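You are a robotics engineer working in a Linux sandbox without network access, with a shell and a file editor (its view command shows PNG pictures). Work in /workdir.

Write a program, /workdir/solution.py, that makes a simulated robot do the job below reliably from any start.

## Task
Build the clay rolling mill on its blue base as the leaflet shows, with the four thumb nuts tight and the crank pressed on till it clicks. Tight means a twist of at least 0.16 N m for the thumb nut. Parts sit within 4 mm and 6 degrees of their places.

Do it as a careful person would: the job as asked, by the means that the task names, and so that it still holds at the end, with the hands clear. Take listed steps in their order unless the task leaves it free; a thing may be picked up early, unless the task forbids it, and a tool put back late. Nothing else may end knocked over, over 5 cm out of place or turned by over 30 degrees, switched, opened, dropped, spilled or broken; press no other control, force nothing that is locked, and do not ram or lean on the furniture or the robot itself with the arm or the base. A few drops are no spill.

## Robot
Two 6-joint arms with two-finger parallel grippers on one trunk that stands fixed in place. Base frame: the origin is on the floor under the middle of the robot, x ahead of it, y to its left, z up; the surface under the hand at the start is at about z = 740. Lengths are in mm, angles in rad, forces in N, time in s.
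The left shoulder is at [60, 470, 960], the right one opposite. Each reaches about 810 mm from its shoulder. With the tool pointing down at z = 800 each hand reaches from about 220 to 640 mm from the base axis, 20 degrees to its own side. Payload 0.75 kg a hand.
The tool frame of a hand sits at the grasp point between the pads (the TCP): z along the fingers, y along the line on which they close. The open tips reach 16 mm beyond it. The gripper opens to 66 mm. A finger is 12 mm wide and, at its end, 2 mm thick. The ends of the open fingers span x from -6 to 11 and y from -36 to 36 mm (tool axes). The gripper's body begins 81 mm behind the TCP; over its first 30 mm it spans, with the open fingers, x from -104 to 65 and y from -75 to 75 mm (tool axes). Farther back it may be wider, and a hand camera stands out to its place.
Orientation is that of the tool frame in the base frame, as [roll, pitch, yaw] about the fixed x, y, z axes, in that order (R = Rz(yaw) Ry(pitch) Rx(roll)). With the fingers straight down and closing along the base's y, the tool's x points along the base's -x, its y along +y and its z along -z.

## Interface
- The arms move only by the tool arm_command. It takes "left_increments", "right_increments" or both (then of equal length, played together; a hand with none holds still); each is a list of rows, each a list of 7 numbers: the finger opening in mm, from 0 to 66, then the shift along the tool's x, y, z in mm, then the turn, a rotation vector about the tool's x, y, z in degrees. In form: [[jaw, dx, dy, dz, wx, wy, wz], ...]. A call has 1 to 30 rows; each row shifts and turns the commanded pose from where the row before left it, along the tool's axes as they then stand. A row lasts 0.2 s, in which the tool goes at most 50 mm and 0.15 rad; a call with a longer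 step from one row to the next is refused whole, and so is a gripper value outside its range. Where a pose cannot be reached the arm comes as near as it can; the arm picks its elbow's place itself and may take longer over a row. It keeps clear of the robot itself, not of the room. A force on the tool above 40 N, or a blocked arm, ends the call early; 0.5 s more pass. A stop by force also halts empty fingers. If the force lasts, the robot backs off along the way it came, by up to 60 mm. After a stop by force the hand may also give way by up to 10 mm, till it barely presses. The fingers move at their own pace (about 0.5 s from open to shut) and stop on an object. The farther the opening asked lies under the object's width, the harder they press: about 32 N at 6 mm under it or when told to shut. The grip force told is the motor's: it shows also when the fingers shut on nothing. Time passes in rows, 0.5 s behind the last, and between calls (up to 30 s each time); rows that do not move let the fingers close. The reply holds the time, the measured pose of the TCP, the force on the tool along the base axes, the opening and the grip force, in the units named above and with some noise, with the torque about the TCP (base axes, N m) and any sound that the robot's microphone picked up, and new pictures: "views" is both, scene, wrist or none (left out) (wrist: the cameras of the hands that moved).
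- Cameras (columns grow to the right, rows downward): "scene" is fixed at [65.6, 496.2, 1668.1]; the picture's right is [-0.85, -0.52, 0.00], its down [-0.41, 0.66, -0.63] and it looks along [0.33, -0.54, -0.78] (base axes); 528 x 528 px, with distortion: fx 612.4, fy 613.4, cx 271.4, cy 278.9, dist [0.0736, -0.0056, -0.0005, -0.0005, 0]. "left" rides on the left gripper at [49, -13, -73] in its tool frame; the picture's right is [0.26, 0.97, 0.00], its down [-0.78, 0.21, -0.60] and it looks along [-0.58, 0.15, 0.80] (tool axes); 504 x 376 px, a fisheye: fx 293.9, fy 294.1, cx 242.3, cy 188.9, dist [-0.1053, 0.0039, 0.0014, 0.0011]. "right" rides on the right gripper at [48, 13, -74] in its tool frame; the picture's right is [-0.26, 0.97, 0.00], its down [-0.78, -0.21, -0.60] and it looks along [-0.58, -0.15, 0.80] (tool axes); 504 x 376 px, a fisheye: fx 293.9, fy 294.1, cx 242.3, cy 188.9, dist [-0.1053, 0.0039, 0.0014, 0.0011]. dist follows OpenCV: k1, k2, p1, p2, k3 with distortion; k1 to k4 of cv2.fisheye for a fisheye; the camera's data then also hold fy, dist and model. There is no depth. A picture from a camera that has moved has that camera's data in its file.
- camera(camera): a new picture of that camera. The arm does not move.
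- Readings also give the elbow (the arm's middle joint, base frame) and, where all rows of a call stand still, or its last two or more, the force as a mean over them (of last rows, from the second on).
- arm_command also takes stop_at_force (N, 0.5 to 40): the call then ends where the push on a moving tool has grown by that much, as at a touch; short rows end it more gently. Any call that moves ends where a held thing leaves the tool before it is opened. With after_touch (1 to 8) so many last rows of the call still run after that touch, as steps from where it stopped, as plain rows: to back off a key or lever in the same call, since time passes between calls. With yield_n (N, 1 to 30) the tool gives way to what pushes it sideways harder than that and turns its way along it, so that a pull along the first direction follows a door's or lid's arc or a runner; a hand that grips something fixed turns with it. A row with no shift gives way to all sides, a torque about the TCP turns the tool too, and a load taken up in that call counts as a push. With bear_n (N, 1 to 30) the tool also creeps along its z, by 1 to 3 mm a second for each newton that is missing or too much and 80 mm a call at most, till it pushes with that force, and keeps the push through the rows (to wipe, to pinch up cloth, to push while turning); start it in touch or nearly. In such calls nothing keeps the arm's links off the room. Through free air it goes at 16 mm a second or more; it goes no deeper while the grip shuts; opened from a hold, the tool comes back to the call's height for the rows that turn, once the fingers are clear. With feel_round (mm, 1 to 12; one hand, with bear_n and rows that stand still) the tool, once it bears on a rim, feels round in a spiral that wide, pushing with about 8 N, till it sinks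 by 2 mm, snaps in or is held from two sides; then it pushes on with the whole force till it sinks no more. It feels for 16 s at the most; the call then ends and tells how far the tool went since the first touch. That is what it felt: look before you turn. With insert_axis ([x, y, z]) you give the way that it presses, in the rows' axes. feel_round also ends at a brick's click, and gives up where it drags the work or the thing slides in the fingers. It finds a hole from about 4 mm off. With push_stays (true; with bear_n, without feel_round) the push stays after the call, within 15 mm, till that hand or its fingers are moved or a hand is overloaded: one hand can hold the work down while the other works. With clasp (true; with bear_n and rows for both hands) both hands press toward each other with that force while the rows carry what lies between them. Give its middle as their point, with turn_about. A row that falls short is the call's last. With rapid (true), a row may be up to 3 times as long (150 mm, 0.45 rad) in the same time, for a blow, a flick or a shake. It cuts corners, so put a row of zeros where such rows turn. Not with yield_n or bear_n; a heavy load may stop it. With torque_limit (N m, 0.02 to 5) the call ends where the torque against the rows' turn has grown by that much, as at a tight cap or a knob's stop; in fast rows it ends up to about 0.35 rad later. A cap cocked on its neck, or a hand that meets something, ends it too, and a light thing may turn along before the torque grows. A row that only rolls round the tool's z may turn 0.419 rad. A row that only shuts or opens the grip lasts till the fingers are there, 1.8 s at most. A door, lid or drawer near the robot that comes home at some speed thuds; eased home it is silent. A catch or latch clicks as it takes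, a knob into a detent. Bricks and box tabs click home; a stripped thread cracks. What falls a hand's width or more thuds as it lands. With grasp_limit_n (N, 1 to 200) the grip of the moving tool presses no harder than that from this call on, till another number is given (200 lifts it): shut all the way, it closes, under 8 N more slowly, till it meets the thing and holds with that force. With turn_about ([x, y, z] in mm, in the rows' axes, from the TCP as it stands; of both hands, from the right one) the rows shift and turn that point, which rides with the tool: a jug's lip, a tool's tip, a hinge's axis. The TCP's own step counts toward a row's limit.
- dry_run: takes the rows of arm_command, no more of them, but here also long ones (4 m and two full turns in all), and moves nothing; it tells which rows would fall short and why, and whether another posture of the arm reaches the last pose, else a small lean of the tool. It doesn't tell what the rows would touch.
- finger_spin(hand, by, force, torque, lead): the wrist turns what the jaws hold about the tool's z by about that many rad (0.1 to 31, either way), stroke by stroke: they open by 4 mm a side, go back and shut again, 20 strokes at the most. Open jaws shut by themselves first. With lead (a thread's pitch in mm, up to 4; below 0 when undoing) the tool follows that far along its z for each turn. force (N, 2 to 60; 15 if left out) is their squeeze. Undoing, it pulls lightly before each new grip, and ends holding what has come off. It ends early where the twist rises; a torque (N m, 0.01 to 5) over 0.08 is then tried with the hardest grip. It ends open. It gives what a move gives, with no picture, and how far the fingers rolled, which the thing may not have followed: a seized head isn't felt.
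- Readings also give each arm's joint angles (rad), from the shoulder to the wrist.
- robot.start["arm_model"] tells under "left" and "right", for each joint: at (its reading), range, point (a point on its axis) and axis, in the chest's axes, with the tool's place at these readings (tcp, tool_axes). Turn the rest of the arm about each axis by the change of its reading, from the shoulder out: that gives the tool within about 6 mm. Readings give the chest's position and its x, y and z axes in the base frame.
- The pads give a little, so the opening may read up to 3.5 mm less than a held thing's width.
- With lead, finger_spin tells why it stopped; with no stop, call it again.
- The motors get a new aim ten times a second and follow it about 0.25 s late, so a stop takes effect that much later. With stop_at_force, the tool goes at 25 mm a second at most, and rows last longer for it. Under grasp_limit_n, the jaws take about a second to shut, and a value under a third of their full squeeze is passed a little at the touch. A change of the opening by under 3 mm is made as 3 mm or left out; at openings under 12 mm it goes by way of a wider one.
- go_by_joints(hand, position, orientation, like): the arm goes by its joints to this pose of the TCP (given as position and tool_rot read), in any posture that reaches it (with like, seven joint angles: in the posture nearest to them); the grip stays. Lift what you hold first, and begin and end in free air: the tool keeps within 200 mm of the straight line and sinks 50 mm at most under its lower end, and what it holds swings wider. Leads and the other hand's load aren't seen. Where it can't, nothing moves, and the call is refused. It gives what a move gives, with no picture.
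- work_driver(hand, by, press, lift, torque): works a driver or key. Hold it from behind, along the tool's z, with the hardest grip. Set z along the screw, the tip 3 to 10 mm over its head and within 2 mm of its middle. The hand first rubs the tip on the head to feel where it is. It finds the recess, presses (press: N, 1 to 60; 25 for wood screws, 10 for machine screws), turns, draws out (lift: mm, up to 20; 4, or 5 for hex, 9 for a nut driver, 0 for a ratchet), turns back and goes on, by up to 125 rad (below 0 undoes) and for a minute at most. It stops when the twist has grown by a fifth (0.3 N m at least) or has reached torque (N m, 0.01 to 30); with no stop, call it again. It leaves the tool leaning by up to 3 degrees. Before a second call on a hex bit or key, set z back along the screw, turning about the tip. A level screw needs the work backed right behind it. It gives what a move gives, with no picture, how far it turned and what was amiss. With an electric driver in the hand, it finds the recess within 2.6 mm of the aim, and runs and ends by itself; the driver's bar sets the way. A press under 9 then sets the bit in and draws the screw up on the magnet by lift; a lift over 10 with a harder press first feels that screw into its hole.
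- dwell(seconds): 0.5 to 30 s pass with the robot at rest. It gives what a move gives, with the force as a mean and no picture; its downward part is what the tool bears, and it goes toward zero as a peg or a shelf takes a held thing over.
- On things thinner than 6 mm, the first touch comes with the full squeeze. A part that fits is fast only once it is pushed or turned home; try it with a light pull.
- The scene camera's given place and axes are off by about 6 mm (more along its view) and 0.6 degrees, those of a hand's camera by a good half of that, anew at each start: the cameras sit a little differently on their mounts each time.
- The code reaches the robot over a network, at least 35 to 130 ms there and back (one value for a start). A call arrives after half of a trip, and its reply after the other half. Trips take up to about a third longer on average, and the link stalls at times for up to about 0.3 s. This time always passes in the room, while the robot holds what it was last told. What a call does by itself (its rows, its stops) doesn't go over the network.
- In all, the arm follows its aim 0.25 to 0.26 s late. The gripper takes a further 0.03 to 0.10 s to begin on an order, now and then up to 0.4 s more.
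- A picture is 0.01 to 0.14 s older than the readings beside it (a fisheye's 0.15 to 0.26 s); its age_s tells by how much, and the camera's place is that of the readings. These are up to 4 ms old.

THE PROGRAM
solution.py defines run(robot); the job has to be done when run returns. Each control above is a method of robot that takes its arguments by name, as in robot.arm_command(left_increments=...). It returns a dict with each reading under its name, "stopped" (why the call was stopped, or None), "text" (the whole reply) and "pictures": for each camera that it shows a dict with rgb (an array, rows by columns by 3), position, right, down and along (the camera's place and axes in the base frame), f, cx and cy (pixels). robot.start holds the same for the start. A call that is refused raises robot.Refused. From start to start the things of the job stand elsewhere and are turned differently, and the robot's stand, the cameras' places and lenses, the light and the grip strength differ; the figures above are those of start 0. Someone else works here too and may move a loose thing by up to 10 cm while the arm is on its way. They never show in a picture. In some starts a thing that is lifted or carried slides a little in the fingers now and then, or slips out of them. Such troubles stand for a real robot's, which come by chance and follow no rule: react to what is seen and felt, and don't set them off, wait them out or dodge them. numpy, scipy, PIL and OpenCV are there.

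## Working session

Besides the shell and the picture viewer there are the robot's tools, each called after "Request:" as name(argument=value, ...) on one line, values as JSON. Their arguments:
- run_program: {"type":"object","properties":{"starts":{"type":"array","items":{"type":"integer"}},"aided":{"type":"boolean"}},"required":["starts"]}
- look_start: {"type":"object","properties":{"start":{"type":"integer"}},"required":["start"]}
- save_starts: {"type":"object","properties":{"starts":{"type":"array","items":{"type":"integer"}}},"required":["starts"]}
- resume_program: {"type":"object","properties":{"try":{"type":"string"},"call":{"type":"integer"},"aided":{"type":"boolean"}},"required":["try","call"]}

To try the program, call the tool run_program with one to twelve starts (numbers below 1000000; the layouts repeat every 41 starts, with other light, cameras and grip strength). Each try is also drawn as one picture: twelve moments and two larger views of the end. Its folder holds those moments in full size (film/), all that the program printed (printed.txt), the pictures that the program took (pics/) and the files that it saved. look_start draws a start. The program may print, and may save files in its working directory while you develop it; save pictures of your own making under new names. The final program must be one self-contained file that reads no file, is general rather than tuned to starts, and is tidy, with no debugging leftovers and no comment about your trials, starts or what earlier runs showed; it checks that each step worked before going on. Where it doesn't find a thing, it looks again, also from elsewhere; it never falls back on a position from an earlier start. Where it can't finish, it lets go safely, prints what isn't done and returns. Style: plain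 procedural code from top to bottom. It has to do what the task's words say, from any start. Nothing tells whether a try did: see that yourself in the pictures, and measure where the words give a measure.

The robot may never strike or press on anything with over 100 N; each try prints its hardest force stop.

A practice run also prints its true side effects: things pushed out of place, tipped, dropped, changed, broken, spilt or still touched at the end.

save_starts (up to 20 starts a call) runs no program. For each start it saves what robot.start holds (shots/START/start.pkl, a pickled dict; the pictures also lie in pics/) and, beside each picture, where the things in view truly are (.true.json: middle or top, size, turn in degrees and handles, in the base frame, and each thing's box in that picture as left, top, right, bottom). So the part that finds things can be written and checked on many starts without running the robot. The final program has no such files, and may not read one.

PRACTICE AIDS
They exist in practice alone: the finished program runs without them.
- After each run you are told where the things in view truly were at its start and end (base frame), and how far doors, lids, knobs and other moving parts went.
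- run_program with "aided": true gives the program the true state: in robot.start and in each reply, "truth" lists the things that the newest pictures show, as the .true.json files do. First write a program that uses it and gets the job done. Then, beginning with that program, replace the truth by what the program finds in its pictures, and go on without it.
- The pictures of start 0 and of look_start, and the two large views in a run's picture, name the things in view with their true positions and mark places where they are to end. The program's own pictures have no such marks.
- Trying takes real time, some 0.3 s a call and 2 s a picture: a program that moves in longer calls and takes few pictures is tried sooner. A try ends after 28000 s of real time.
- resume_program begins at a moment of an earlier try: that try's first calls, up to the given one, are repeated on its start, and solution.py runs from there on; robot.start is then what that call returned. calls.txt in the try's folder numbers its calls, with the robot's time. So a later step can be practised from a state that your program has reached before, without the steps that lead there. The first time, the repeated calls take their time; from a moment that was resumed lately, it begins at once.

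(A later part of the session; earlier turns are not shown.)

Request:
run_program(starts=[40,106,107,108,109,110,111,112,113,114,115,116], aided=false)

```text
start 40: the program ran to its end; ended at 1544 s after 1036 calls; force stops 1, the hardest at 40 N; side effects: none; picture: runs/063_start40/film.png
truly, at the start (base frame, mm): bearing block middle [321.0, 237.0, 755.0], turned -88.0 degrees; bearing block middle [369.0, -90.0, 755.0], turned 112.0 degrees; spacer block middle [601.0, 147.0, 758.0], turned 148.0 degrees; spacer block middle [320.0, -166.0, 758.0], turned 71.0 degrees; cap block middle [420.0, 500.0, 755.0], turned 80.0 degrees; cap block middle [597.0, -40.0, 755.0], turned -145.0 degrees; idle roller middle [495.0, 346.0, 762.0], turned -162.0 degrees; drive roller middle [564.0, 358.0, 762.0], turned -163.0 degrees; feed board middle [457.0, -90.0, 775.0], turned -84.0 degrees; feed board middle [634.0, -198.0, 775.0], turned -144.0 degrees; thumb nut middle [289.0, 152.0, 749.0], turned 110.0 degrees; thumb nut middle [320.0, -28.0, 749.0], turned 163.0 degrees; thumb nut middle [305.0, -241.0, 749.0], turned -87.0 degrees; thumb nut middle [412.0, -204.0, 749.0], turned -89.0 degrees; hand crank middle [460.0, -289.0, 751.0], turned -1.0 degrees; rolling mill base middle [470.0, 100.0, 803.0], turned -90.0 degrees
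truly, at the end (base frame, mm): bearing block middle [333.0, 101.0, 771.0], turned -87.0 degrees; bearing block middle [340.0, -32.0, 771.0], turned 93.0 degrees; spacer block middle [333.0, 101.0, 804.0], turned 93.0 degrees; spacer block middle [340.0, -31.0, 804.0], turned 93.0 degrees; cap block middle [333.0, 101.0, 838.0], turned 93.0 degrees; cap block middle [340.0, -31.0, 838.0], turned 93.0 degrees; idle roller middle [337.0, 33.0, 785.0], turned -177.0 degrees; drive roller middle [337.0, 27.0, 822.0], turned -177.0 degrees; feed board middle [382.0, 36.0, 782.0], turned -87.0 degrees; feed board middle [292.0, 32.0, 782.0], turned -87.0 degrees; thumb nut middle [306.0, 99.0, 862.0], turned 152.0 degrees; thumb nut middle [360.0, 102.0, 862.0], turned -174.0 degrees; thumb nut middle [312.0, -33.0, 862.0], turned -124.0 degrees; thumb nut middle [366.0, -30.0, 862.0], turned -95.0 degrees; hand crank middle [339.0, -73.0, 800.0], turned -177.0 degrees; square window wall middle [345.0, -502.0, 778.0], turned 0.0 degrees

start 106: the program ran to its end; ended at 1395 s after 616 calls; force stops 0; side effects: none; picture: runs/063_start106/film.png
truly, at the start (base frame, mm): bearing block middle [592.0, 426.0, 755.0], turned -8.0 degrees; bearing block middle [340.0, -19.0, 755.0], turned -122.0 degrees; spacer block middle [339.0, 403.0, 758.0], turned 166.0 degrees; spacer block middle [368.0, -303.0, 758.0], turned -48.0 degrees; cap block middle [479.0, 487.0, 755.0], turned -62.0 degrees; cap block middle [361.0, -74.0, 755.0], turned -91.0 degrees; idle roller middle [446.0, 363.0, 762.0], turned 177.0 degrees; drive roller middle [515.0, 349.0, 762.0], turned 176.0 degrees; feed board middle [495.0, -12.0, 775.0], turned 25.0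 degrees; feed board middle [468.0, -140.0, 775.0], turned 6.0 degrees; thumb nut middle [301.0, 507.0, 749.0], turned -153.0 degrees; thumb nut middle [315.0, 300.0, 749.0], turned -142.0 degrees; thumb nut middle [607.0, 197.0, 749.0], turned 22.0 degrees; thumb nut middle [599.0, 62.0, 749.0], turned -104.0 degrees; hand crank middle [458.0, -267.0, 751.0], turned 0.0 degrees; roller rest middle [480.0, 361.0, 746.0], turned -93.0 degrees
truly, at the end (base frame, mm): bearing block middle [339.0, -23.0, 771.0], turned -88.0 degrees; bearing block middle [335.0, 109.0, 771.0], turned -88.0 degrees; spacer block middle [335.0, 109.0, 804.0], turned 92.0 degrees; spacer block middle [340.0, -23.0, 804.0], turned -88.0 degrees; cap block middle [335.0, 110.0, 838.0], turned -88.0 degrees; cap block middle [290.0, -75.0, 750.0], turned 74.0 degrees; idle roller middle [338.0, 43.0, 785.0], turned -178.0 degrees; drive roller middle [338.0, 33.0, 822.0], turned -178.0 degrees; feed board middle [382.0, 45.0, 782.0], turned 92.0 degrees; feed board middle [292.0, 42.0, 782.0], turned 92.0 degrees; thumb nut middle [301.0, 507.0, 749.0], turned -153.0 degrees; thumb nut middle [315.0, 300.0, 749.0], turned -142.0 degrees; thumb nut middle [281.0, -106.0, 749.0], turned -31.0 degrees; thumb nut middle [281.0, -147.0, 749.0], turned -123.0 degrees; hand crank middle [458.0, -267.0, 751.0], turned 0.0 degrees; square window wall middle [345.0, -452.0, 778.0], turned 0.0 degrees
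Stopped: no hand gets hold of the cap. Not fitted: cap, thumb nut, thumb nut, thumb nut, thumb nut, crank

start 107: the program ran to its end; ended at 1458 s after 1015 calls; force stops 0; side effects: none; picture: runs/063_start107/film.png
truly, at the start (base frame, mm): bearing block middle [301.0, 153.0, 755.0], turned 165.0 degrees; bearing block middle [377.0, -160.0, 755.0], turned -60.0 degrees; spacer block middle [439.0, 387.0, 758.0], turned -60.0 degrees; spacer block middle [456.0, -201.0, 758.0], turned -4.0 degrees; cap block middle [305.0, 325.0, 755.0], turned -91.0 degrees; cap block middle [429.0, -71.0, 755.0], turned -82.0 degrees; idle roller middle [460.0, 254.0, 762.0], turned -171.0 degrees; drive roller middle [531.0, 255.0, 762.0], turned -172.0 degrees; feed board middle [555.0, -181.0, 775.0], turned -85.0 degrees; feed board middle [529.0, -315.0, 775.0], turned -159.0 degrees; thumb nut middle [382.0, 319.0, 749.0], turned -148.0 degrees; thumb nut middle [291.0, 70.0, 749.0], turned -32.0 degrees; thumb nut middle [354.0, 61.0, 749.0], turned -151.0 degrees; thumb nut middle [557.0, -92.0, 749.0], turned 110.0 degrees; hand crank middle [389.0, -324.0, 751.0], turned -26.0 degrees; rolling mill base middle [470.0, 50.0, 803.0], turned -90.0 degrees
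truly, at the end (base frame, mm): bearing block middle [345.0, 49.0, 771.0], turned -91.0 degrees; bearing block middle [343.0, -84.0, 771.0], turned -91.0 degrees; spacer block middle [346.0, 48.0, 804.0], turned -91.0 degrees; spacer block middle [343.0, -84.0, 804.0], turned -91.0 degrees; cap block middle [346.0, 49.0, 838.0], turned -91.0 degrees; cap block middle [343.0, -84.0, 838.0], turned 89.0 degrees; idle roller middle [345.0, -18.0, 785.0], turned -1.0 degrees; drive roller middle [344.0, -26.0, 822.0], turned 179.0 degrees; feed board middle [389.0, -18.0, 782.0], turned -91.0 degrees; feed board middle [299.0, -16.0, 782.0], turned -91.0 degrees; thumb nut middle [372.0, 49.0, 862.0], turned 154.0 degrees; thumb nut middle [318.0, 49.0, 862.0], turned -29.0 degrees; thumb nut middle [316.0, -83.0, 862.0], turned 103.0 degrees; thumb nut middle [370.0, -83.0, 862.0], turned 122.0 degrees; hand crank middle [341.0, -125.0, 800.0], turned 179.0 degrees; square window wall middle [345.0, -552.0, 778.0], turned 0.0 degrees

start 108: the program ran to its end; ended at 1474 s after 1015 calls; force stops 0; side effects: none; picture: runs/063_start108/film.png
truly, at the start (base frame, mm): bearing block middle [437.0, 279.0, 755.0], turned -67.0 degrees; bearing block middle [390.0, -61.0, 755.0], turned 101.0 degrees; spacer block middle [361.0, 90.0, 758.0], turned 43.0 degrees; spacer block middle [518.0, -143.0, 758.0], turned 79.0 degrees; cap block middle [461.0, 386.0, 755.0], turned 143.0 degrees; cap block middle [381.0, -169.0, 755.0], turned -39.0 degrees; idle roller middle [566.0, 270.0, 762.0], turned -164.0 degrees; drive roller middle [636.0, 279.0, 762.0], turned -165.0 degrees; feed board middle [635.0, -138.0, 775.0], turned -20.0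 degrees; feed board middle [598.0, -346.0, 775.0], turned 119.0 degrees; thumb nut middle [383.0, 195.0, 749.0], turned 82.0 degrees; thumb nut middle [452.0, 185.0, 749.0], turned 41.0 degrees; thumb nut middle [369.0, 19.0, 749.0], turned -8.0 degrees; thumb nut middle [608.0, -219.0, 749.0], turned -141.0 degrees; hand crank middle [383.0, -273.0, 751.0], turned -15.0 degrees; round window wall middle [395.0, -678.0, 778.0], turned 0.0 degrees
truly, at the end (base frame, mm): bearing block middle [380.0, 92.0, 771.0], turned -88.0 degrees; bearing block middle [384.0, -42.0, 771.0], turned -88.0 degrees; spacer block middle [379.0, 92.0, 804.0], turned 92.0 degrees; spacer block middle [383.0, -42.0, 804.0], turned 92.0 degrees; cap block middle [379.0, 92.0, 838.0], turned 92.0 degrees; cap block middle [383.0, -41.0, 838.0], turned -88.0 degrees; idle roller middle [382.0, 24.0, 785.0], turned -178.0 degrees; drive roller middle [381.0, 17.0, 822.0], turned -178.0 degrees; feed board middle [427.0, 26.0, 782.0], turned 92.0 degrees; feed board middle [337.0, 24.0, 782.0], turned -88.0 degrees; thumb nut middle [406.0, 92.0, 862.0], turned 112.0 degrees; thumb nut middle [352.0, 90.0, 862.0], turned 47.0 degrees; thumb nut middle [411.0, -40.0, 862.0], turned -26.0 degrees; thumb nut middle [357.0, -42.0, 862.0], turned -167.0 degrees; hand crank middle [383.0, -82.0, 800.0], turned -178.0 degrees; square window wall middle [395.0, -552.0, 778.0], turned 0.0 degrees

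start 109: the program ran to its end; ended at 1588 s after 1044 calls; force stops 0; side effects: none; picture: runs/063_start109/film.png
truly, at the start (base frame, mm): bearing block middle [608.0, 237.0, 755.0], turned -163.0 degrees; bearing block middle [315.0, -240.0, 755.0], turned -102.0 degrees; spacer block middle [372.0, -100.0, 758.0], turned 76.0 degrees; spacer block middle [622.0, -287.0, 758.0], turned -10.0 degrees; cap block middle [341.0, 245.0, 755.0], turned 32.0 degrees; cap block middle [527.0, -287.0, 755.0], turned -96.0 degrees; idle roller middle [438.0, 309.0, 762.0], turned 172.0 degrees; drive roller middle [506.0, 289.0, 762.0], turned 171.0 degrees; feed board middle [541.0, -113.0, 775.0], turned 91.0 degrees; feed board middle [446.0, -220.0, 775.0], turned -7.0 degrees; thumb nut middle [327.0, 346.0, 749.0], turned 129.0 degrees; thumb nut middle [606.0, -62.0, 749.0], turned -102.0 degrees; thumb nut middle [331.0, -25.0, 749.0], turned 94.0 degrees; thumb nut middle [454.0, -78.0, 749.0], turned 1.0 degrees; hand crank middle [426.0, -318.0, 751.0], turned 23.0 degrees; rolling mill base middle [470.0, 50.0, 803.0], turned -90.0 degrees
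truly, at the end (base frame, mm): bearing block middle [345.0, 95.0, 771.0], turned -90.0 degrees; bearing block middle [345.0, -37.0, 771.0], turned -90.0 degrees; spacer block middle [345.0, 96.0, 804.0], turned -90.0 degrees; spacer block middle [345.0, -38.0, 804.0], turned -90.0 degrees; cap block middle [345.0, 96.0, 838.0], turned 90.0 degrees; cap block middle [345.0, -38.0, 838.0], turned -90.0 degrees; idle roller middle [345.0, 30.0, 785.0], turned -180.0 degrees; drive roller middle [344.0, 21.0, 822.0], turned -180.0 degrees; feed board middle [389.0, 29.0, 782.0], turned 90.0 degrees; feed board middle [299.0, 29.0, 782.0], turned 90.0 degrees; thumb nut middle [371.0, 95.0, 862.0], turned 79.0 degrees; thumb nut middle [317.0, -37.0, 862.0], turned 169.0 degrees; thumb nut middle [317.0, 95.0, 862.0], turned -170.0 degrees; thumb nut middle [371.0, -37.0, 862.0], turned -8.0 degrees; hand crank middle [342.0, -78.0, 800.0], turned 180.0 degrees; square window wall middle [345.0, -552.0, 778.0], turned 0.0 degrees

start 110: the program ran to its end; ended at 1617 s after 1071 calls; force stops 0; side effects: none; picture: runs/063_start110/film.png
truly, at the start (base frame, mm): bearing block middle [471.0, 419.0, 755.0], turned 97.0 degrees; bearing block middle [516.0, -251.0, 755.0], turned 66.0 degrees; spacer block middle [383.0, -15.0, 758.0], turned 121.0 degrees; spacer block middle [557.0, -425.0, 758.0], turned -76.0 degrees; cap block middle [453.0, 287.0, 755.0], turned -105.0 degrees; cap block middle [410.0, -146.0, 755.0], turned -92.0 degrees; idle roller middle [568.0, 209.0, 762.0], turned -169.0 degrees; drive roller middle [639.0, 212.0, 762.0], turned -170.0 degrees; feed board middle [561.0, -155.0, 775.0], turned -92.0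 degrees; feed board middle [640.0, -324.0, 775.0], turned 69.0 degrees; thumb nut middle [438.0, 174.0, 749.0], turned 20.0 degrees; thumb nut middle [497.0, -133.0, 749.0], turned 47.0 degrees; thumb nut middle [365.0, -365.0, 749.0], turned 89.0 degrees; thumb nut middle [369.0, 82.0, 749.0], turned 38.0 degrees; hand crank middle [446.0, -367.0, 751.0], turned -28.0 degrees; rolling mill base middle [520.0, 0.0, 803.0], turned -90.0 degrees
truly, at the end (base frame, mm): bearing block middle [390.0, 86.0, 771.0], turned 90.0 degrees; bearing block middle [389.0, -47.0, 771.0], turned 89.0 degrees; spacer block middle [391.0, 86.0, 804.0], turned 90.0 degrees; spacer block middle [390.0, -46.0, 804.0], turned -90.0 degrees; cap block middle [391.0, 86.0, 838.0], turned -90.0 degrees; cap block middle [390.0, -47.0, 838.0], turned -90.0 degrees; idle roller middle [390.0, 21.0, 785.0], turned 180.0 degrees; drive roller middle [390.0, 12.0, 822.0], turned 180.0 degrees; feed board middle [435.0, 19.0, 782.0], turned -90.0 degrees; feed board middle [345.0, 20.0, 782.0], turned 90.0 degrees; thumb nut middle [364.0, 86.0, 862.0], turned 12.0 degrees; thumb nut middle [417.0, -47.0, 862.0], turned 4.0 degrees; thumb nut middle [363.0, -46.0, 862.0], turned 83.0 degrees; thumb nut middle [418.0, 85.0, 862.0], turned 21.0 degrees; hand crank middle [386.0, -88.0, 800.0], turned 179.0 degrees; square window wall middle [395.0, -602.0, 778.0], turned 0.0 degrees

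start 111: the program ran to its end; ended at 1466 s after 996 calls; force stops 0; side effects: none; picture: runs/063_start111/film.png
truly, at the start (base frame, mm): bearing block middle [321.0, 140.0, 755.0], turned 118.0 degrees; bearing block middle [299.0, -254.0, 755.0], turned 26.0 degrees; spacer block middle [361.0, 237.0, 758.0], turned -107.0 degrees; spacer block middle [512.0, -355.0, 758.0], turned -74.0 degrees; cap block middle [408.0, 353.0, 755.0], turned 85.0 degrees; cap block middle [345.0, -156.0, 755.0], turned -173.0 degrees; idle roller middle [525.0, 267.0, 762.0], turned 172.0 degrees; drive roller middle [593.0, 247.0, 762.0], turned 171.0 degrees; feed board middle [419.0, -124.0, 775.0], turned 89.0 degrees; feed board middle [506.0, -187.0, 775.0], turned -67.0 degrees; thumb nut middle [611.0, -27.0, 749.0], turned -101.0 degrees; thumb nut middle [466.0, 423.0, 749.0], turned -31.0 degrees; thumb nut middle [292.0, 10.0, 749.0], turned -171.0 degrees; thumb nut middle [366.0, -255.0, 749.0], turned -151.0 degrees; hand crank middle [403.0, -349.0, 751.0], turned -1.0 degrees; rolling mill base middle [470.0, 50.0, 803.0], turned -90.0 degrees
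truly, at the end (base frame, mm): bearing block middle [359.0, 80.0, 771.0], turned 90.0 degrees; bearing block middle [359.0, -54.0, 771.0], turned -90.0 degrees; spacer block middle [359.0, 80.0, 804.0], turned -90.0 degrees; spacer block middle [359.0, -53.0, 804.0], turned -90.0 degrees; cap block middle [359.0, 80.0, 838.0], turned 90.0 degrees; cap block middle [359.0, -53.0, 838.0], turned -90.0 degrees; idle roller middle [359.0, 13.0, 785.0], turned 0.0 degrees; drive roller middle [359.0, 5.0, 822.0], turned -180.0 degrees; feed board middle [404.0, 13.0, 782.0], turned 90.0 degrees; feed board middle [314.0, 13.0, 782.0], turned -90.0 degrees; thumb nut middle [386.0, -53.0, 862.0], turned -83.0 degrees; thumb nut middle [386.0, 79.0, 862.0], turned -144.0 degrees; thumb nut middle [332.0, 79.0, 862.0], turned 179.0 degrees; thumb nut middle [332.0, -53.0, 862.0], turned 174.0 degrees; hand crank middle [354.0, -94.0, 801.0], turned -180.0 degrees; square window wall middle [345.0, -552.0, 778.0], turned 0.0 degrees
truly, parts that move: brown mailer right inner wall turns from 90 (shut) to 0 (open) degrees: 0 at the start, 0 to 0 on the way, 0 at the end

start 112: the program ran to its end; ended at 1579 s after 1086 calls; force stops 0; side effects: none; picture: runs/063_start112/film.png
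truly, at the start (base frame, mm): bearing block middle [310.0, 155.0, 755.0], turned 8.0 degrees; bearing block middle [431.0, -387.0, 755.0], turned -90.0 degrees; spacer block middle [427.0, 303.0, 758.0], turned 170.0 degrees; spacer block middle [330.0, -481.0, 758.0], turned -7.0 degrees; cap block middle [384.0, 69.0, 755.0], turned 36.0 degrees; cap block middle [402.0, -255.0, 755.0], turned -154.0 degrees; idle roller middle [470.0, 116.0, 762.0], turned -176.0 degrees; drive roller middle [540.0, 110.0, 762.0], turned -177.0 degrees; feed board middle [515.0, -507.0, 775.0], turned -30.0 degrees; feed board middle [491.0, -283.0, 775.0], turned -91.0 degrees; thumb nut middle [318.0, 72.0, 749.0], turned -160.0 degrees; thumb nut middle [315.0, -84.0, 749.0], turned -163.0 degrees; thumb nut middle [596.0, 59.0, 749.0], turned -110.0 degrees; thumb nut middle [595.0, -94.0, 749.0], turned 143.0 degrees; hand crank middle [403.0, -462.0, 751.0], turned 6.0 degrees; rolling mill base middle [470.0, -100.0, 803.0], turned -90.0 degrees
truly, at the end (base frame, mm): bearing block middle [338.0, 24.0, 771.0], turned 89.0 degrees; bearing block middle [337.0, -110.0, 771.0], turned -91.0 degrees; spacer block middle [338.0, 24.0, 804.0], turned -91.0 degrees; spacer block middle [336.0, -110.0, 804.0], turned -91.0 degrees; cap block middle [338.0, 24.0, 838.0], turned 89.0 degrees; cap block middle [337.0, -110.0, 838.0], turned 89.0 degrees; idle roller middle [337.0, -44.0, 785.0], turned -1.0 degrees; drive roller middle [337.0, -51.0, 822.0], turned 179.0 degrees; feed board middle [292.0, -43.0, 782.0], turned 89.0 degrees; feed board middle [382.0, -44.0, 782.0], turned -91.0 degrees; thumb nut middle [365.0, 23.0, 862.0], turned 93.0 degrees; thumb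 nut middle [309.0, -109.0, 862.0], turned -175.0 degrees; thumb nut middle [311.0, 23.0, 862.0], turned -103.0 degrees; thumb nut middle [363.0, -109.0, 862.0], turned 163.0 degrees; hand crank middle [331.0, -150.0, 800.0], turned 179.0 degrees; painted chiminea middle [450.0, 430.0, 753.0], turned -90.0 degrees

start 113: the program ran to its end; ended at 1486 s after 1038 calls; force stops 0; side effects: none; picture: runs/063_start113/film.png
truly, at the start (base frame, mm): bearing block middle [384.0, 98.0, 755.0], turned -157.0 degrees; bearing block middle [395.0, -317.0, 755.0], turned -174.0 degrees; spacer block middle [344.0, 193.0, 758.0], turned 123.0 degrees; spacer block middle [314.0, -334.0, 758.0], turned 56.0 degrees; cap block middle [380.0, 288.0, 755.0], turned 64.0 degrees; cap block middle [338.0, -166.0, 755.0], turned 164.0 degrees; idle roller middle [452.0, 150.0, 762.0], turned -175.0 degrees; drive roller middle [523.0, 146.0, 762.0], turned -176.0 degrees; feed board middle [456.0, -202.0, 775.0], turned 20.0 degrees; feed board middle [508.0, -299.0, 775.0], turned 5.0 degrees; thumb nut middle [315.0, 11.0, 749.0], turned -128.0 degrees; thumb nut middle [603.0, 108.0, 749.0], turned -156.0 degrees; thumb nut middle [290.0, -263.0, 749.0], turned 149.0 degrees; thumb nut middle [539.0, -388.0, 749.0], turned -166.0 degrees; hand crank middle [433.0, -423.0, 751.0], turned 36.0 degrees; rolling mill base middle [470.0, -50.0, 803.0], turned -90.0 degrees
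truly, at the end (base frame, mm): bearing block middle [334.0, 26.0, 771.0], turned -90.0 degrees; bearing block middle [333.0, -107.0, 771.0], turned 90.0 degrees; spacer block middle [335.0, 25.0, 804.0], turned 91.0 degrees; spacer block middle [334.0, -108.0, 804.0], turned 90.0 degrees; cap block middle [334.0, 25.0, 838.0], turned 91.0 degrees; cap block middle [334.0, -107.0, 838.0], turned 90.0 degrees; idle roller middle [334.0, -42.0, 785.0], turned 0.0 degrees; drive roller middle [334.0, -50.0, 822.0], turned 0.0 degrees; feed board middle [380.0, -41.0, 782.0], turned 90.0 degrees; feed board middle [289.0, -40.0, 782.0], turned 90.0 degrees; thumb nut middle [361.0, 25.0, 862.0], turned -168.0 degrees; thumb nut middle [307.0, 25.0, 862.0], turned -110.0 degrees; thumb nut middle [361.0, -107.0, 862.0], turned 133.0 degrees; thumb nut middle [307.0, -107.0, 862.0], turned -132.0 degrees; hand crank middle [349.0, -149.0, 839.0], turned 0.0 degrees; painted chiminea middle [450.0, 481.0, 753.0], turned -90.0 degrees
truly, parts that move: brown mailer right inner wall turns from 90 (shut) to 0 (open) degrees: 0 at the start, 0 to 0 on the way, 0 at the end

start 114: the program ran to its end; ended at 1569 s after 1018 calls; force stops 2, the hardest at 40 N; side effects: none; picture: runs/063_start114/film.png
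truly, at the start (base frame, mm): bearing block middle [372.0, 311.0, 755.0], turned -65.0 degrees; bearing block middle [590.0, -173.0, 755.0], turned 154.0 degrees; spacer block middle [310.0, 80.0, 758.0], turned 83.0 degrees; spacer block middle [362.0, -296.0, 758.0], turned -103.0 degrees; cap block middle [352.0, 184.0, 755.0], turned -88.0 degrees; cap block middle [317.0, -182.0, 755.0], turned -98.0 degrees; idle roller middle [485.0, 153.0, 762.0], turned 180.0 degrees; drive roller middle [555.0, 142.0, 762.0], turned 179.0 degrees; feed board middle [521.0, -483.0, 775.0], turned 79.0 degrees; feed board middle [572.0, -271.0, 775.0], turned -178.0 degrees; thumb nut middle [488.0, -336.0, 749.0], turned 110.0 degrees; thumb nut middle [607.0, -64.0, 749.0], turned -70.0 degrees; thumb nut middle [424.0, 89.0, 749.0], turned 5.0 degrees; thumb nut middle [588.0, -375.0, 749.0], turned -54.0 degrees; hand crank middle [388.0, -492.0, 751.0], turned 17.0 degrees; rolling mill base middle [470.0, -100.0, 803.0], turned -90.0 degrees
truly, at the end (base frame, mm): bearing block middle [338.0, 45.0, 771.0], turned -90.0 degrees; bearing block middle [336.0, -88.0, 771.0], turned 89.0 degrees; spacer block middle [337.0, 46.0, 804.0], turned 90.0 degrees; spacer block middle [337.0, -87.0, 804.0], turned -91.0 degrees; cap block middle [337.0, 46.0, 838.0], turned -90.0 degrees; cap block middle [337.0, -87.0, 838.0], turned -90.0 degrees; idle roller middle [337.0, -21.0, 785.0], turned 180.0 degrees; drive roller middle [337.0, -29.0, 822.0], turned 180.0 degrees; feed board middle [292.0, -21.0, 782.0], turned 90.0 degrees; feed board middle [382.0, -22.0, 782.0], turned -90.0 degrees; thumb nut middle [363.0, -87.0, 862.0], turned 110.0 degrees; thumb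 nut middle [364.0, 45.0, 862.0], turned -84.0 degrees; thumb nut middle [310.0, 45.0, 862.0], turned 19.0 degrees; thumb nut middle [309.0, -87.0, 862.0], turned -55.0 degrees; hand crank middle [333.0, -128.0, 800.0], turned 180.0 degrees; painted chiminea middle [450.0, 430.0, 753.0], turned -90.0 degrees

start 115: the program ran to its end; ended at 1822 s after 1169 calls; force stops 0; side effects: none; picture: runs/063_start115/film.png
truly, at the start (base frame, mm): bearing block middle [385.0, -44.0, 755.0], turned -35.0 degrees; bearing block middle [369.0, -385.0, 755.0], turned -135.0 degrees; spacer block middle [426.0, 125.0, 758.0], turned -71.0 degrees; spacer block middle [547.0, -247.0, 758.0], turned 156.0 degrees; cap block middle [393.0, 337.0, 755.0], turned 5.0 degrees; cap block middle [459.0, -211.0, 755.0], turned -71.0 degrees; idle roller middle [585.0, 152.0, 762.0], turned 179.0 degrees; drive roller middle [655.0, 140.0, 762.0], turned 177.0 degrees; feed board middle [637.0, -237.0, 775.0], turned -77.0 degrees; feed board middle [641.0, -387.0, 775.0], turned -27.0 degrees; thumb nut middle [651.0, -85.0, 749.0], turned -101.0 degrees; thumb nut middle [350.0, 33.0, 749.0], turned -164.0 degrees; thumb nut middle [377.0, -198.0, 749.0], turned 111.0 degrees; thumb nut middle [373.0, -247.0, 749.0], turned 11.0 degrees; hand crank middle [463.0, -344.0, 751.0], turned 7.0 degrees; rolling mill base middle [520.0, -50.0, 803.0], turned -90.0 degrees
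truly, at the end (base frame, mm): bearing block middle [387.0, 46.0, 771.0], turned 89.0 degrees; bearing block middle [385.0, -88.0, 771.0], turned -91.0 degrees; spacer block middle [388.0, 46.0, 804.0], turned -91.0 degrees; spacer block middle [386.0, -87.0, 804.0], turned 89.0 degrees; cap block middle [388.0, 46.0, 838.0], turned 89.0 degrees; cap block middle [385.0, -87.0, 838.0], turned -91.0 degrees; idle roller middle [386.0, -22.0, 785.0], turned 179.0 degrees; drive roller middle [387.0, -29.0, 822.0], turned 179.0 degrees; feed board middle [341.0, -20.0, 782.0], turned 89.0 degrees; feed board middle [432.0, -22.0, 782.0], turned 89.0 degrees; thumb nut middle [360.0, 46.0, 862.0], turned 58.0 degrees; thumb nut middle [414.0, 45.0, 862.0], turned -165.0 degrees; thumb nut middle [413.0, -87.0, 862.0], turned 84.0 degrees; thumb nut middle [359.0, -86.0, 862.0], turned 5.0 degrees; hand crank middle [379.0, -128.0, 801.0], turned 179.0 degrees; painted chiminea middle [500.0, 480.0, 753.0], turned -90.0 degrees

start 116: the program ran to its end; ended at 1689 s after 1100 calls; force stops 0; side effects: none; picture: runs/063_start116/film.png
truly, at the start (base frame, mm): bearing block middle [450.0, 341.0, 755.0], turned 69.0 degrees; bearing block middle [447.0, -282.0, 755.0], turned -103.0 degrees; spacer block middle [306.0, 93.0, 758.0], turned 20.0 degrees; spacer block middle [551.0, -317.0, 758.0], turned 29.0 degrees; cap block middle [322.0, 274.0, 755.0], turned 164.0 degrees; cap block middle [310.0, -235.0, 755.0], turned 128.0 degrees; idle roller middle [523.0, 185.0, 762.0], turned 174.0 degrees; drive roller middle [591.0, 166.0, 762.0], turned 172.0 degrees; feed board middle [542.0, -211.0, 775.0], turned 177.0 degrees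; feed board middle [532.0, -451.0, 775.0], turned 89.0 degrees; thumb nut middle [351.0, 14.0, 749.0], turned 49.0 degrees; thumb nut middle [408.0, -220.0, 749.0], turned -92.0 degrees; thumb nut middle [340.0, -48.0, 749.0], turned -160.0 degrees; thumb nut middle [294.0, -140.0, 749.0], turned -114.0 degrees; hand crank middle [330.0, -346.0, 751.0], turned -17.0 degrees; rolling mill base middle [470.0, -50.0, 803.0], turned -90.0 degrees
truly, at the end (base frame, mm): bearing block middle [339.0, 47.0, 771.0], turned 89.0 degrees; bearing block middle [338.0, -86.0, 771.0], turned -91.0 degrees; spacer block middle [339.0, 46.0, 804.0], turned 89.0 degrees; spacer block middle [337.0, -86.0, 804.0], turned 89.0 degrees; cap block middle [339.0, 48.0, 838.0], turned -91.0 degrees; cap block middle [337.0, -86.0, 838.0], turned 89.0 degrees; idle roller middle [338.0, -21.0, 785.0], turned 179.0 degrees; drive roller middle [338.0, -28.0, 822.0], turned 179.0 degrees; feed board middle [383.0, -20.0, 782.0], turned -91.0 degrees; feed board middle [293.0, -18.0, 782.0], turned 89.0 degrees; thumb nut middle [366.0, 47.0, 862.0], turned 36.0 degrees; thumb nut middle [310.0, -85.0, 862.0], turned -98.0 degrees; thumb nut middle [312.0, 47.0, 862.0], turned 57.0 degrees; thumb nut middle [364.0, -85.0, 862.0], turned -165.0 degrees; hand crank middle [332.0, -127.0, 800.0], turned 179.0 degrees; painted chiminea middle [450.0, 481.0, 753.0], turned -90.0 degrees
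```

View /workdir/runs/063_start106/film.png

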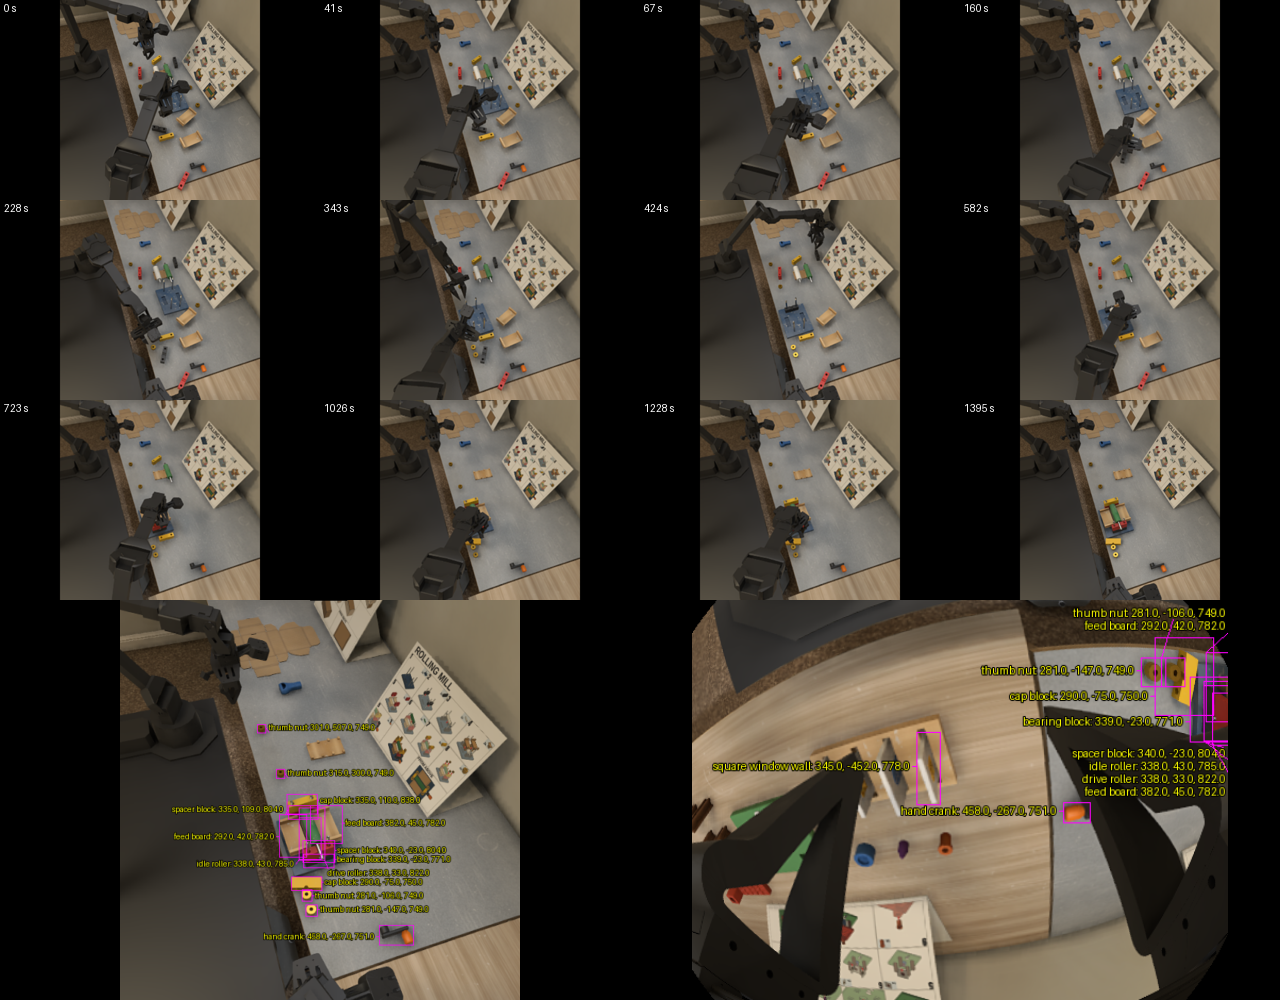

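```bash
cd /workdir && ls runs/063_start106 runs/063_start106/film && ls runs/063_start106/pics | wc -l && tail -75 runs/063_start106/calls.txt | cut -c1-150
```

```text
runs/063_start106:
calls.txt
film
film.png
pics
printed.txt
solution.py

runs/063_start106/film:
00_0s.png
01_41s.png
02_67s.png
03_160s.png
04_228s.png
05_343s.png
06_424s.png
07_582s.png
08_723s.png
09_1026s.png
10_1228s.png
11_1395s.png
288
542 1041.7 s arm_command
543 1066.5 s go_by_joints
544 1071.3 s arm_command
545 1072.1 s arm_command
546 1073.4 s go_by_joints
547 1076.5 s arm_command
548 1077.2 s arm_command
549 1078.9 s go_by_joints
550 1081.9 s arm_command
551 1082.7 s arm_command
552 1107.3 s go_by_joints
553 1112.0 s arm_command
554 1112.8 s arm_command
555 1114.1 s go_by_joints
556 1117.1 s arm_command
557 1117.9 s arm_command
558 1119.4 s go_by_joints
559 1122.5 s arm_command
560 1123.2 s arm_command
561 1147.3 s go_by_joints
562 1152.2 s arm_command
563 1153.0 s arm_command
564 1154.3 s go_by_joints
565 1157.3 s arm_command
566 1158.1 s arm_command
567 1159.6 s go_by_joints
568 1162.6 s arm_command
569 1163.4 s arm_command
570 1186.7 s go_by_joints
571 1191.5 s arm_command
572 1192.2 s arm_command
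573 1193.7 s go_by_joints
574 1196.7 s arm_command
575 1197.4 s arm_command
576 1199.0 s go_by_joints
577 1202.1 s arm_command
578 1202.8 s arm_command
579 1227.5 s go_by_joints
580 1232.1 s arm_command
581 1232.9 s arm_command
582 1234.2 s go_by_joints
583 1237.2 s arm_command
584 1238.0 s arm_command
585 1239.4 s go_by_joints
586 1242.4 s arm_command
587 1243.2 s arm_command
588 1267.6 s go_by_joints
589 1272.4 s arm_command
590 1273.2 s arm_command
591 1274.7 s go_by_joints
592 1277.7 s arm_command
593 1278.5 s arm_command
594 1280.2 s go_by_joints
595 1283.2 s arm_command
596 1284.0 s arm_command
597 1309.9 s go_by_joints
598 1314.6 s arm_command
599 1315.4 s arm_command
600 1316.7 s go_by_joints
601 1319.7 s arm_command
602 1320.4 s arm_command
603 1322.0 s go_by_joints
604 1325.0 s arm_command
605 1325.7 s arm_command
606 1350.1 s go_by_joints
607 1354.9 s arm_command
608 1355.7 s arm_command
609 1357.1 s go_by_joints
610 1360.1 s arm_command
611 1360.8 s arm_command
612 1362.4 s go_by_joints
613 1365.4 s arm_command
614 1366.2 s arm_command
615 1389.9 s go_by_joints
616 1395.2 s arm_command
```

```bash
cd /workdir && ls runs/063_start106/pics | grep -v json | tail -52 | tr '\n' ' '; python3 - <<'E'
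import cv2,numpy as np,glob
fs=sorted(glob.glob('/workdir/runs/063_start106/pics/*.png'))
ims=[]
for f in fs[-42:-30]:
    im=cv2.imread(f)[::-1,::-1].copy(); im=cv2.resize(im,(420,313)); cv2.putText(im,f.split('/')[-1],(5,15),0,.5,(0,255,255),1); ims.append(im)
cv2.imwrite('/workdir/dev/m.jpg',np.vstack([np.hstack(ims[i:i+3]) for i in range(0,12,3)]),[1,80])
E
```

```text
468_left.png 471_left.png 487_left.png 490_left.png 492_left.png 499_left.png 502_left.png 507_left.png 522_left.png 528_right.png 530_right.png 534_right.png 540_right.png 543_right.png 546_right.png 549_right.png 553_right.png 556_right.png 559_right.png 562_right.png 566_right.png 569_right.png 572_right.png 575_right.png 578_right.png 582_right.png 585_right.png 588_right.png 591_right.png 594_right.png 598_right.png 601_right.png 604_right.png 607_right.png 611_right.png 614_right.png 617_right.png 620_right.png 623_right.png 626_right.png 630_right.png 633_right.png 636_right.png 639_right.png 642_right.png 645_right.png 649_right.png 652_right.png 655_right.png 658_right.png 661_right.png 664_right.png 
```

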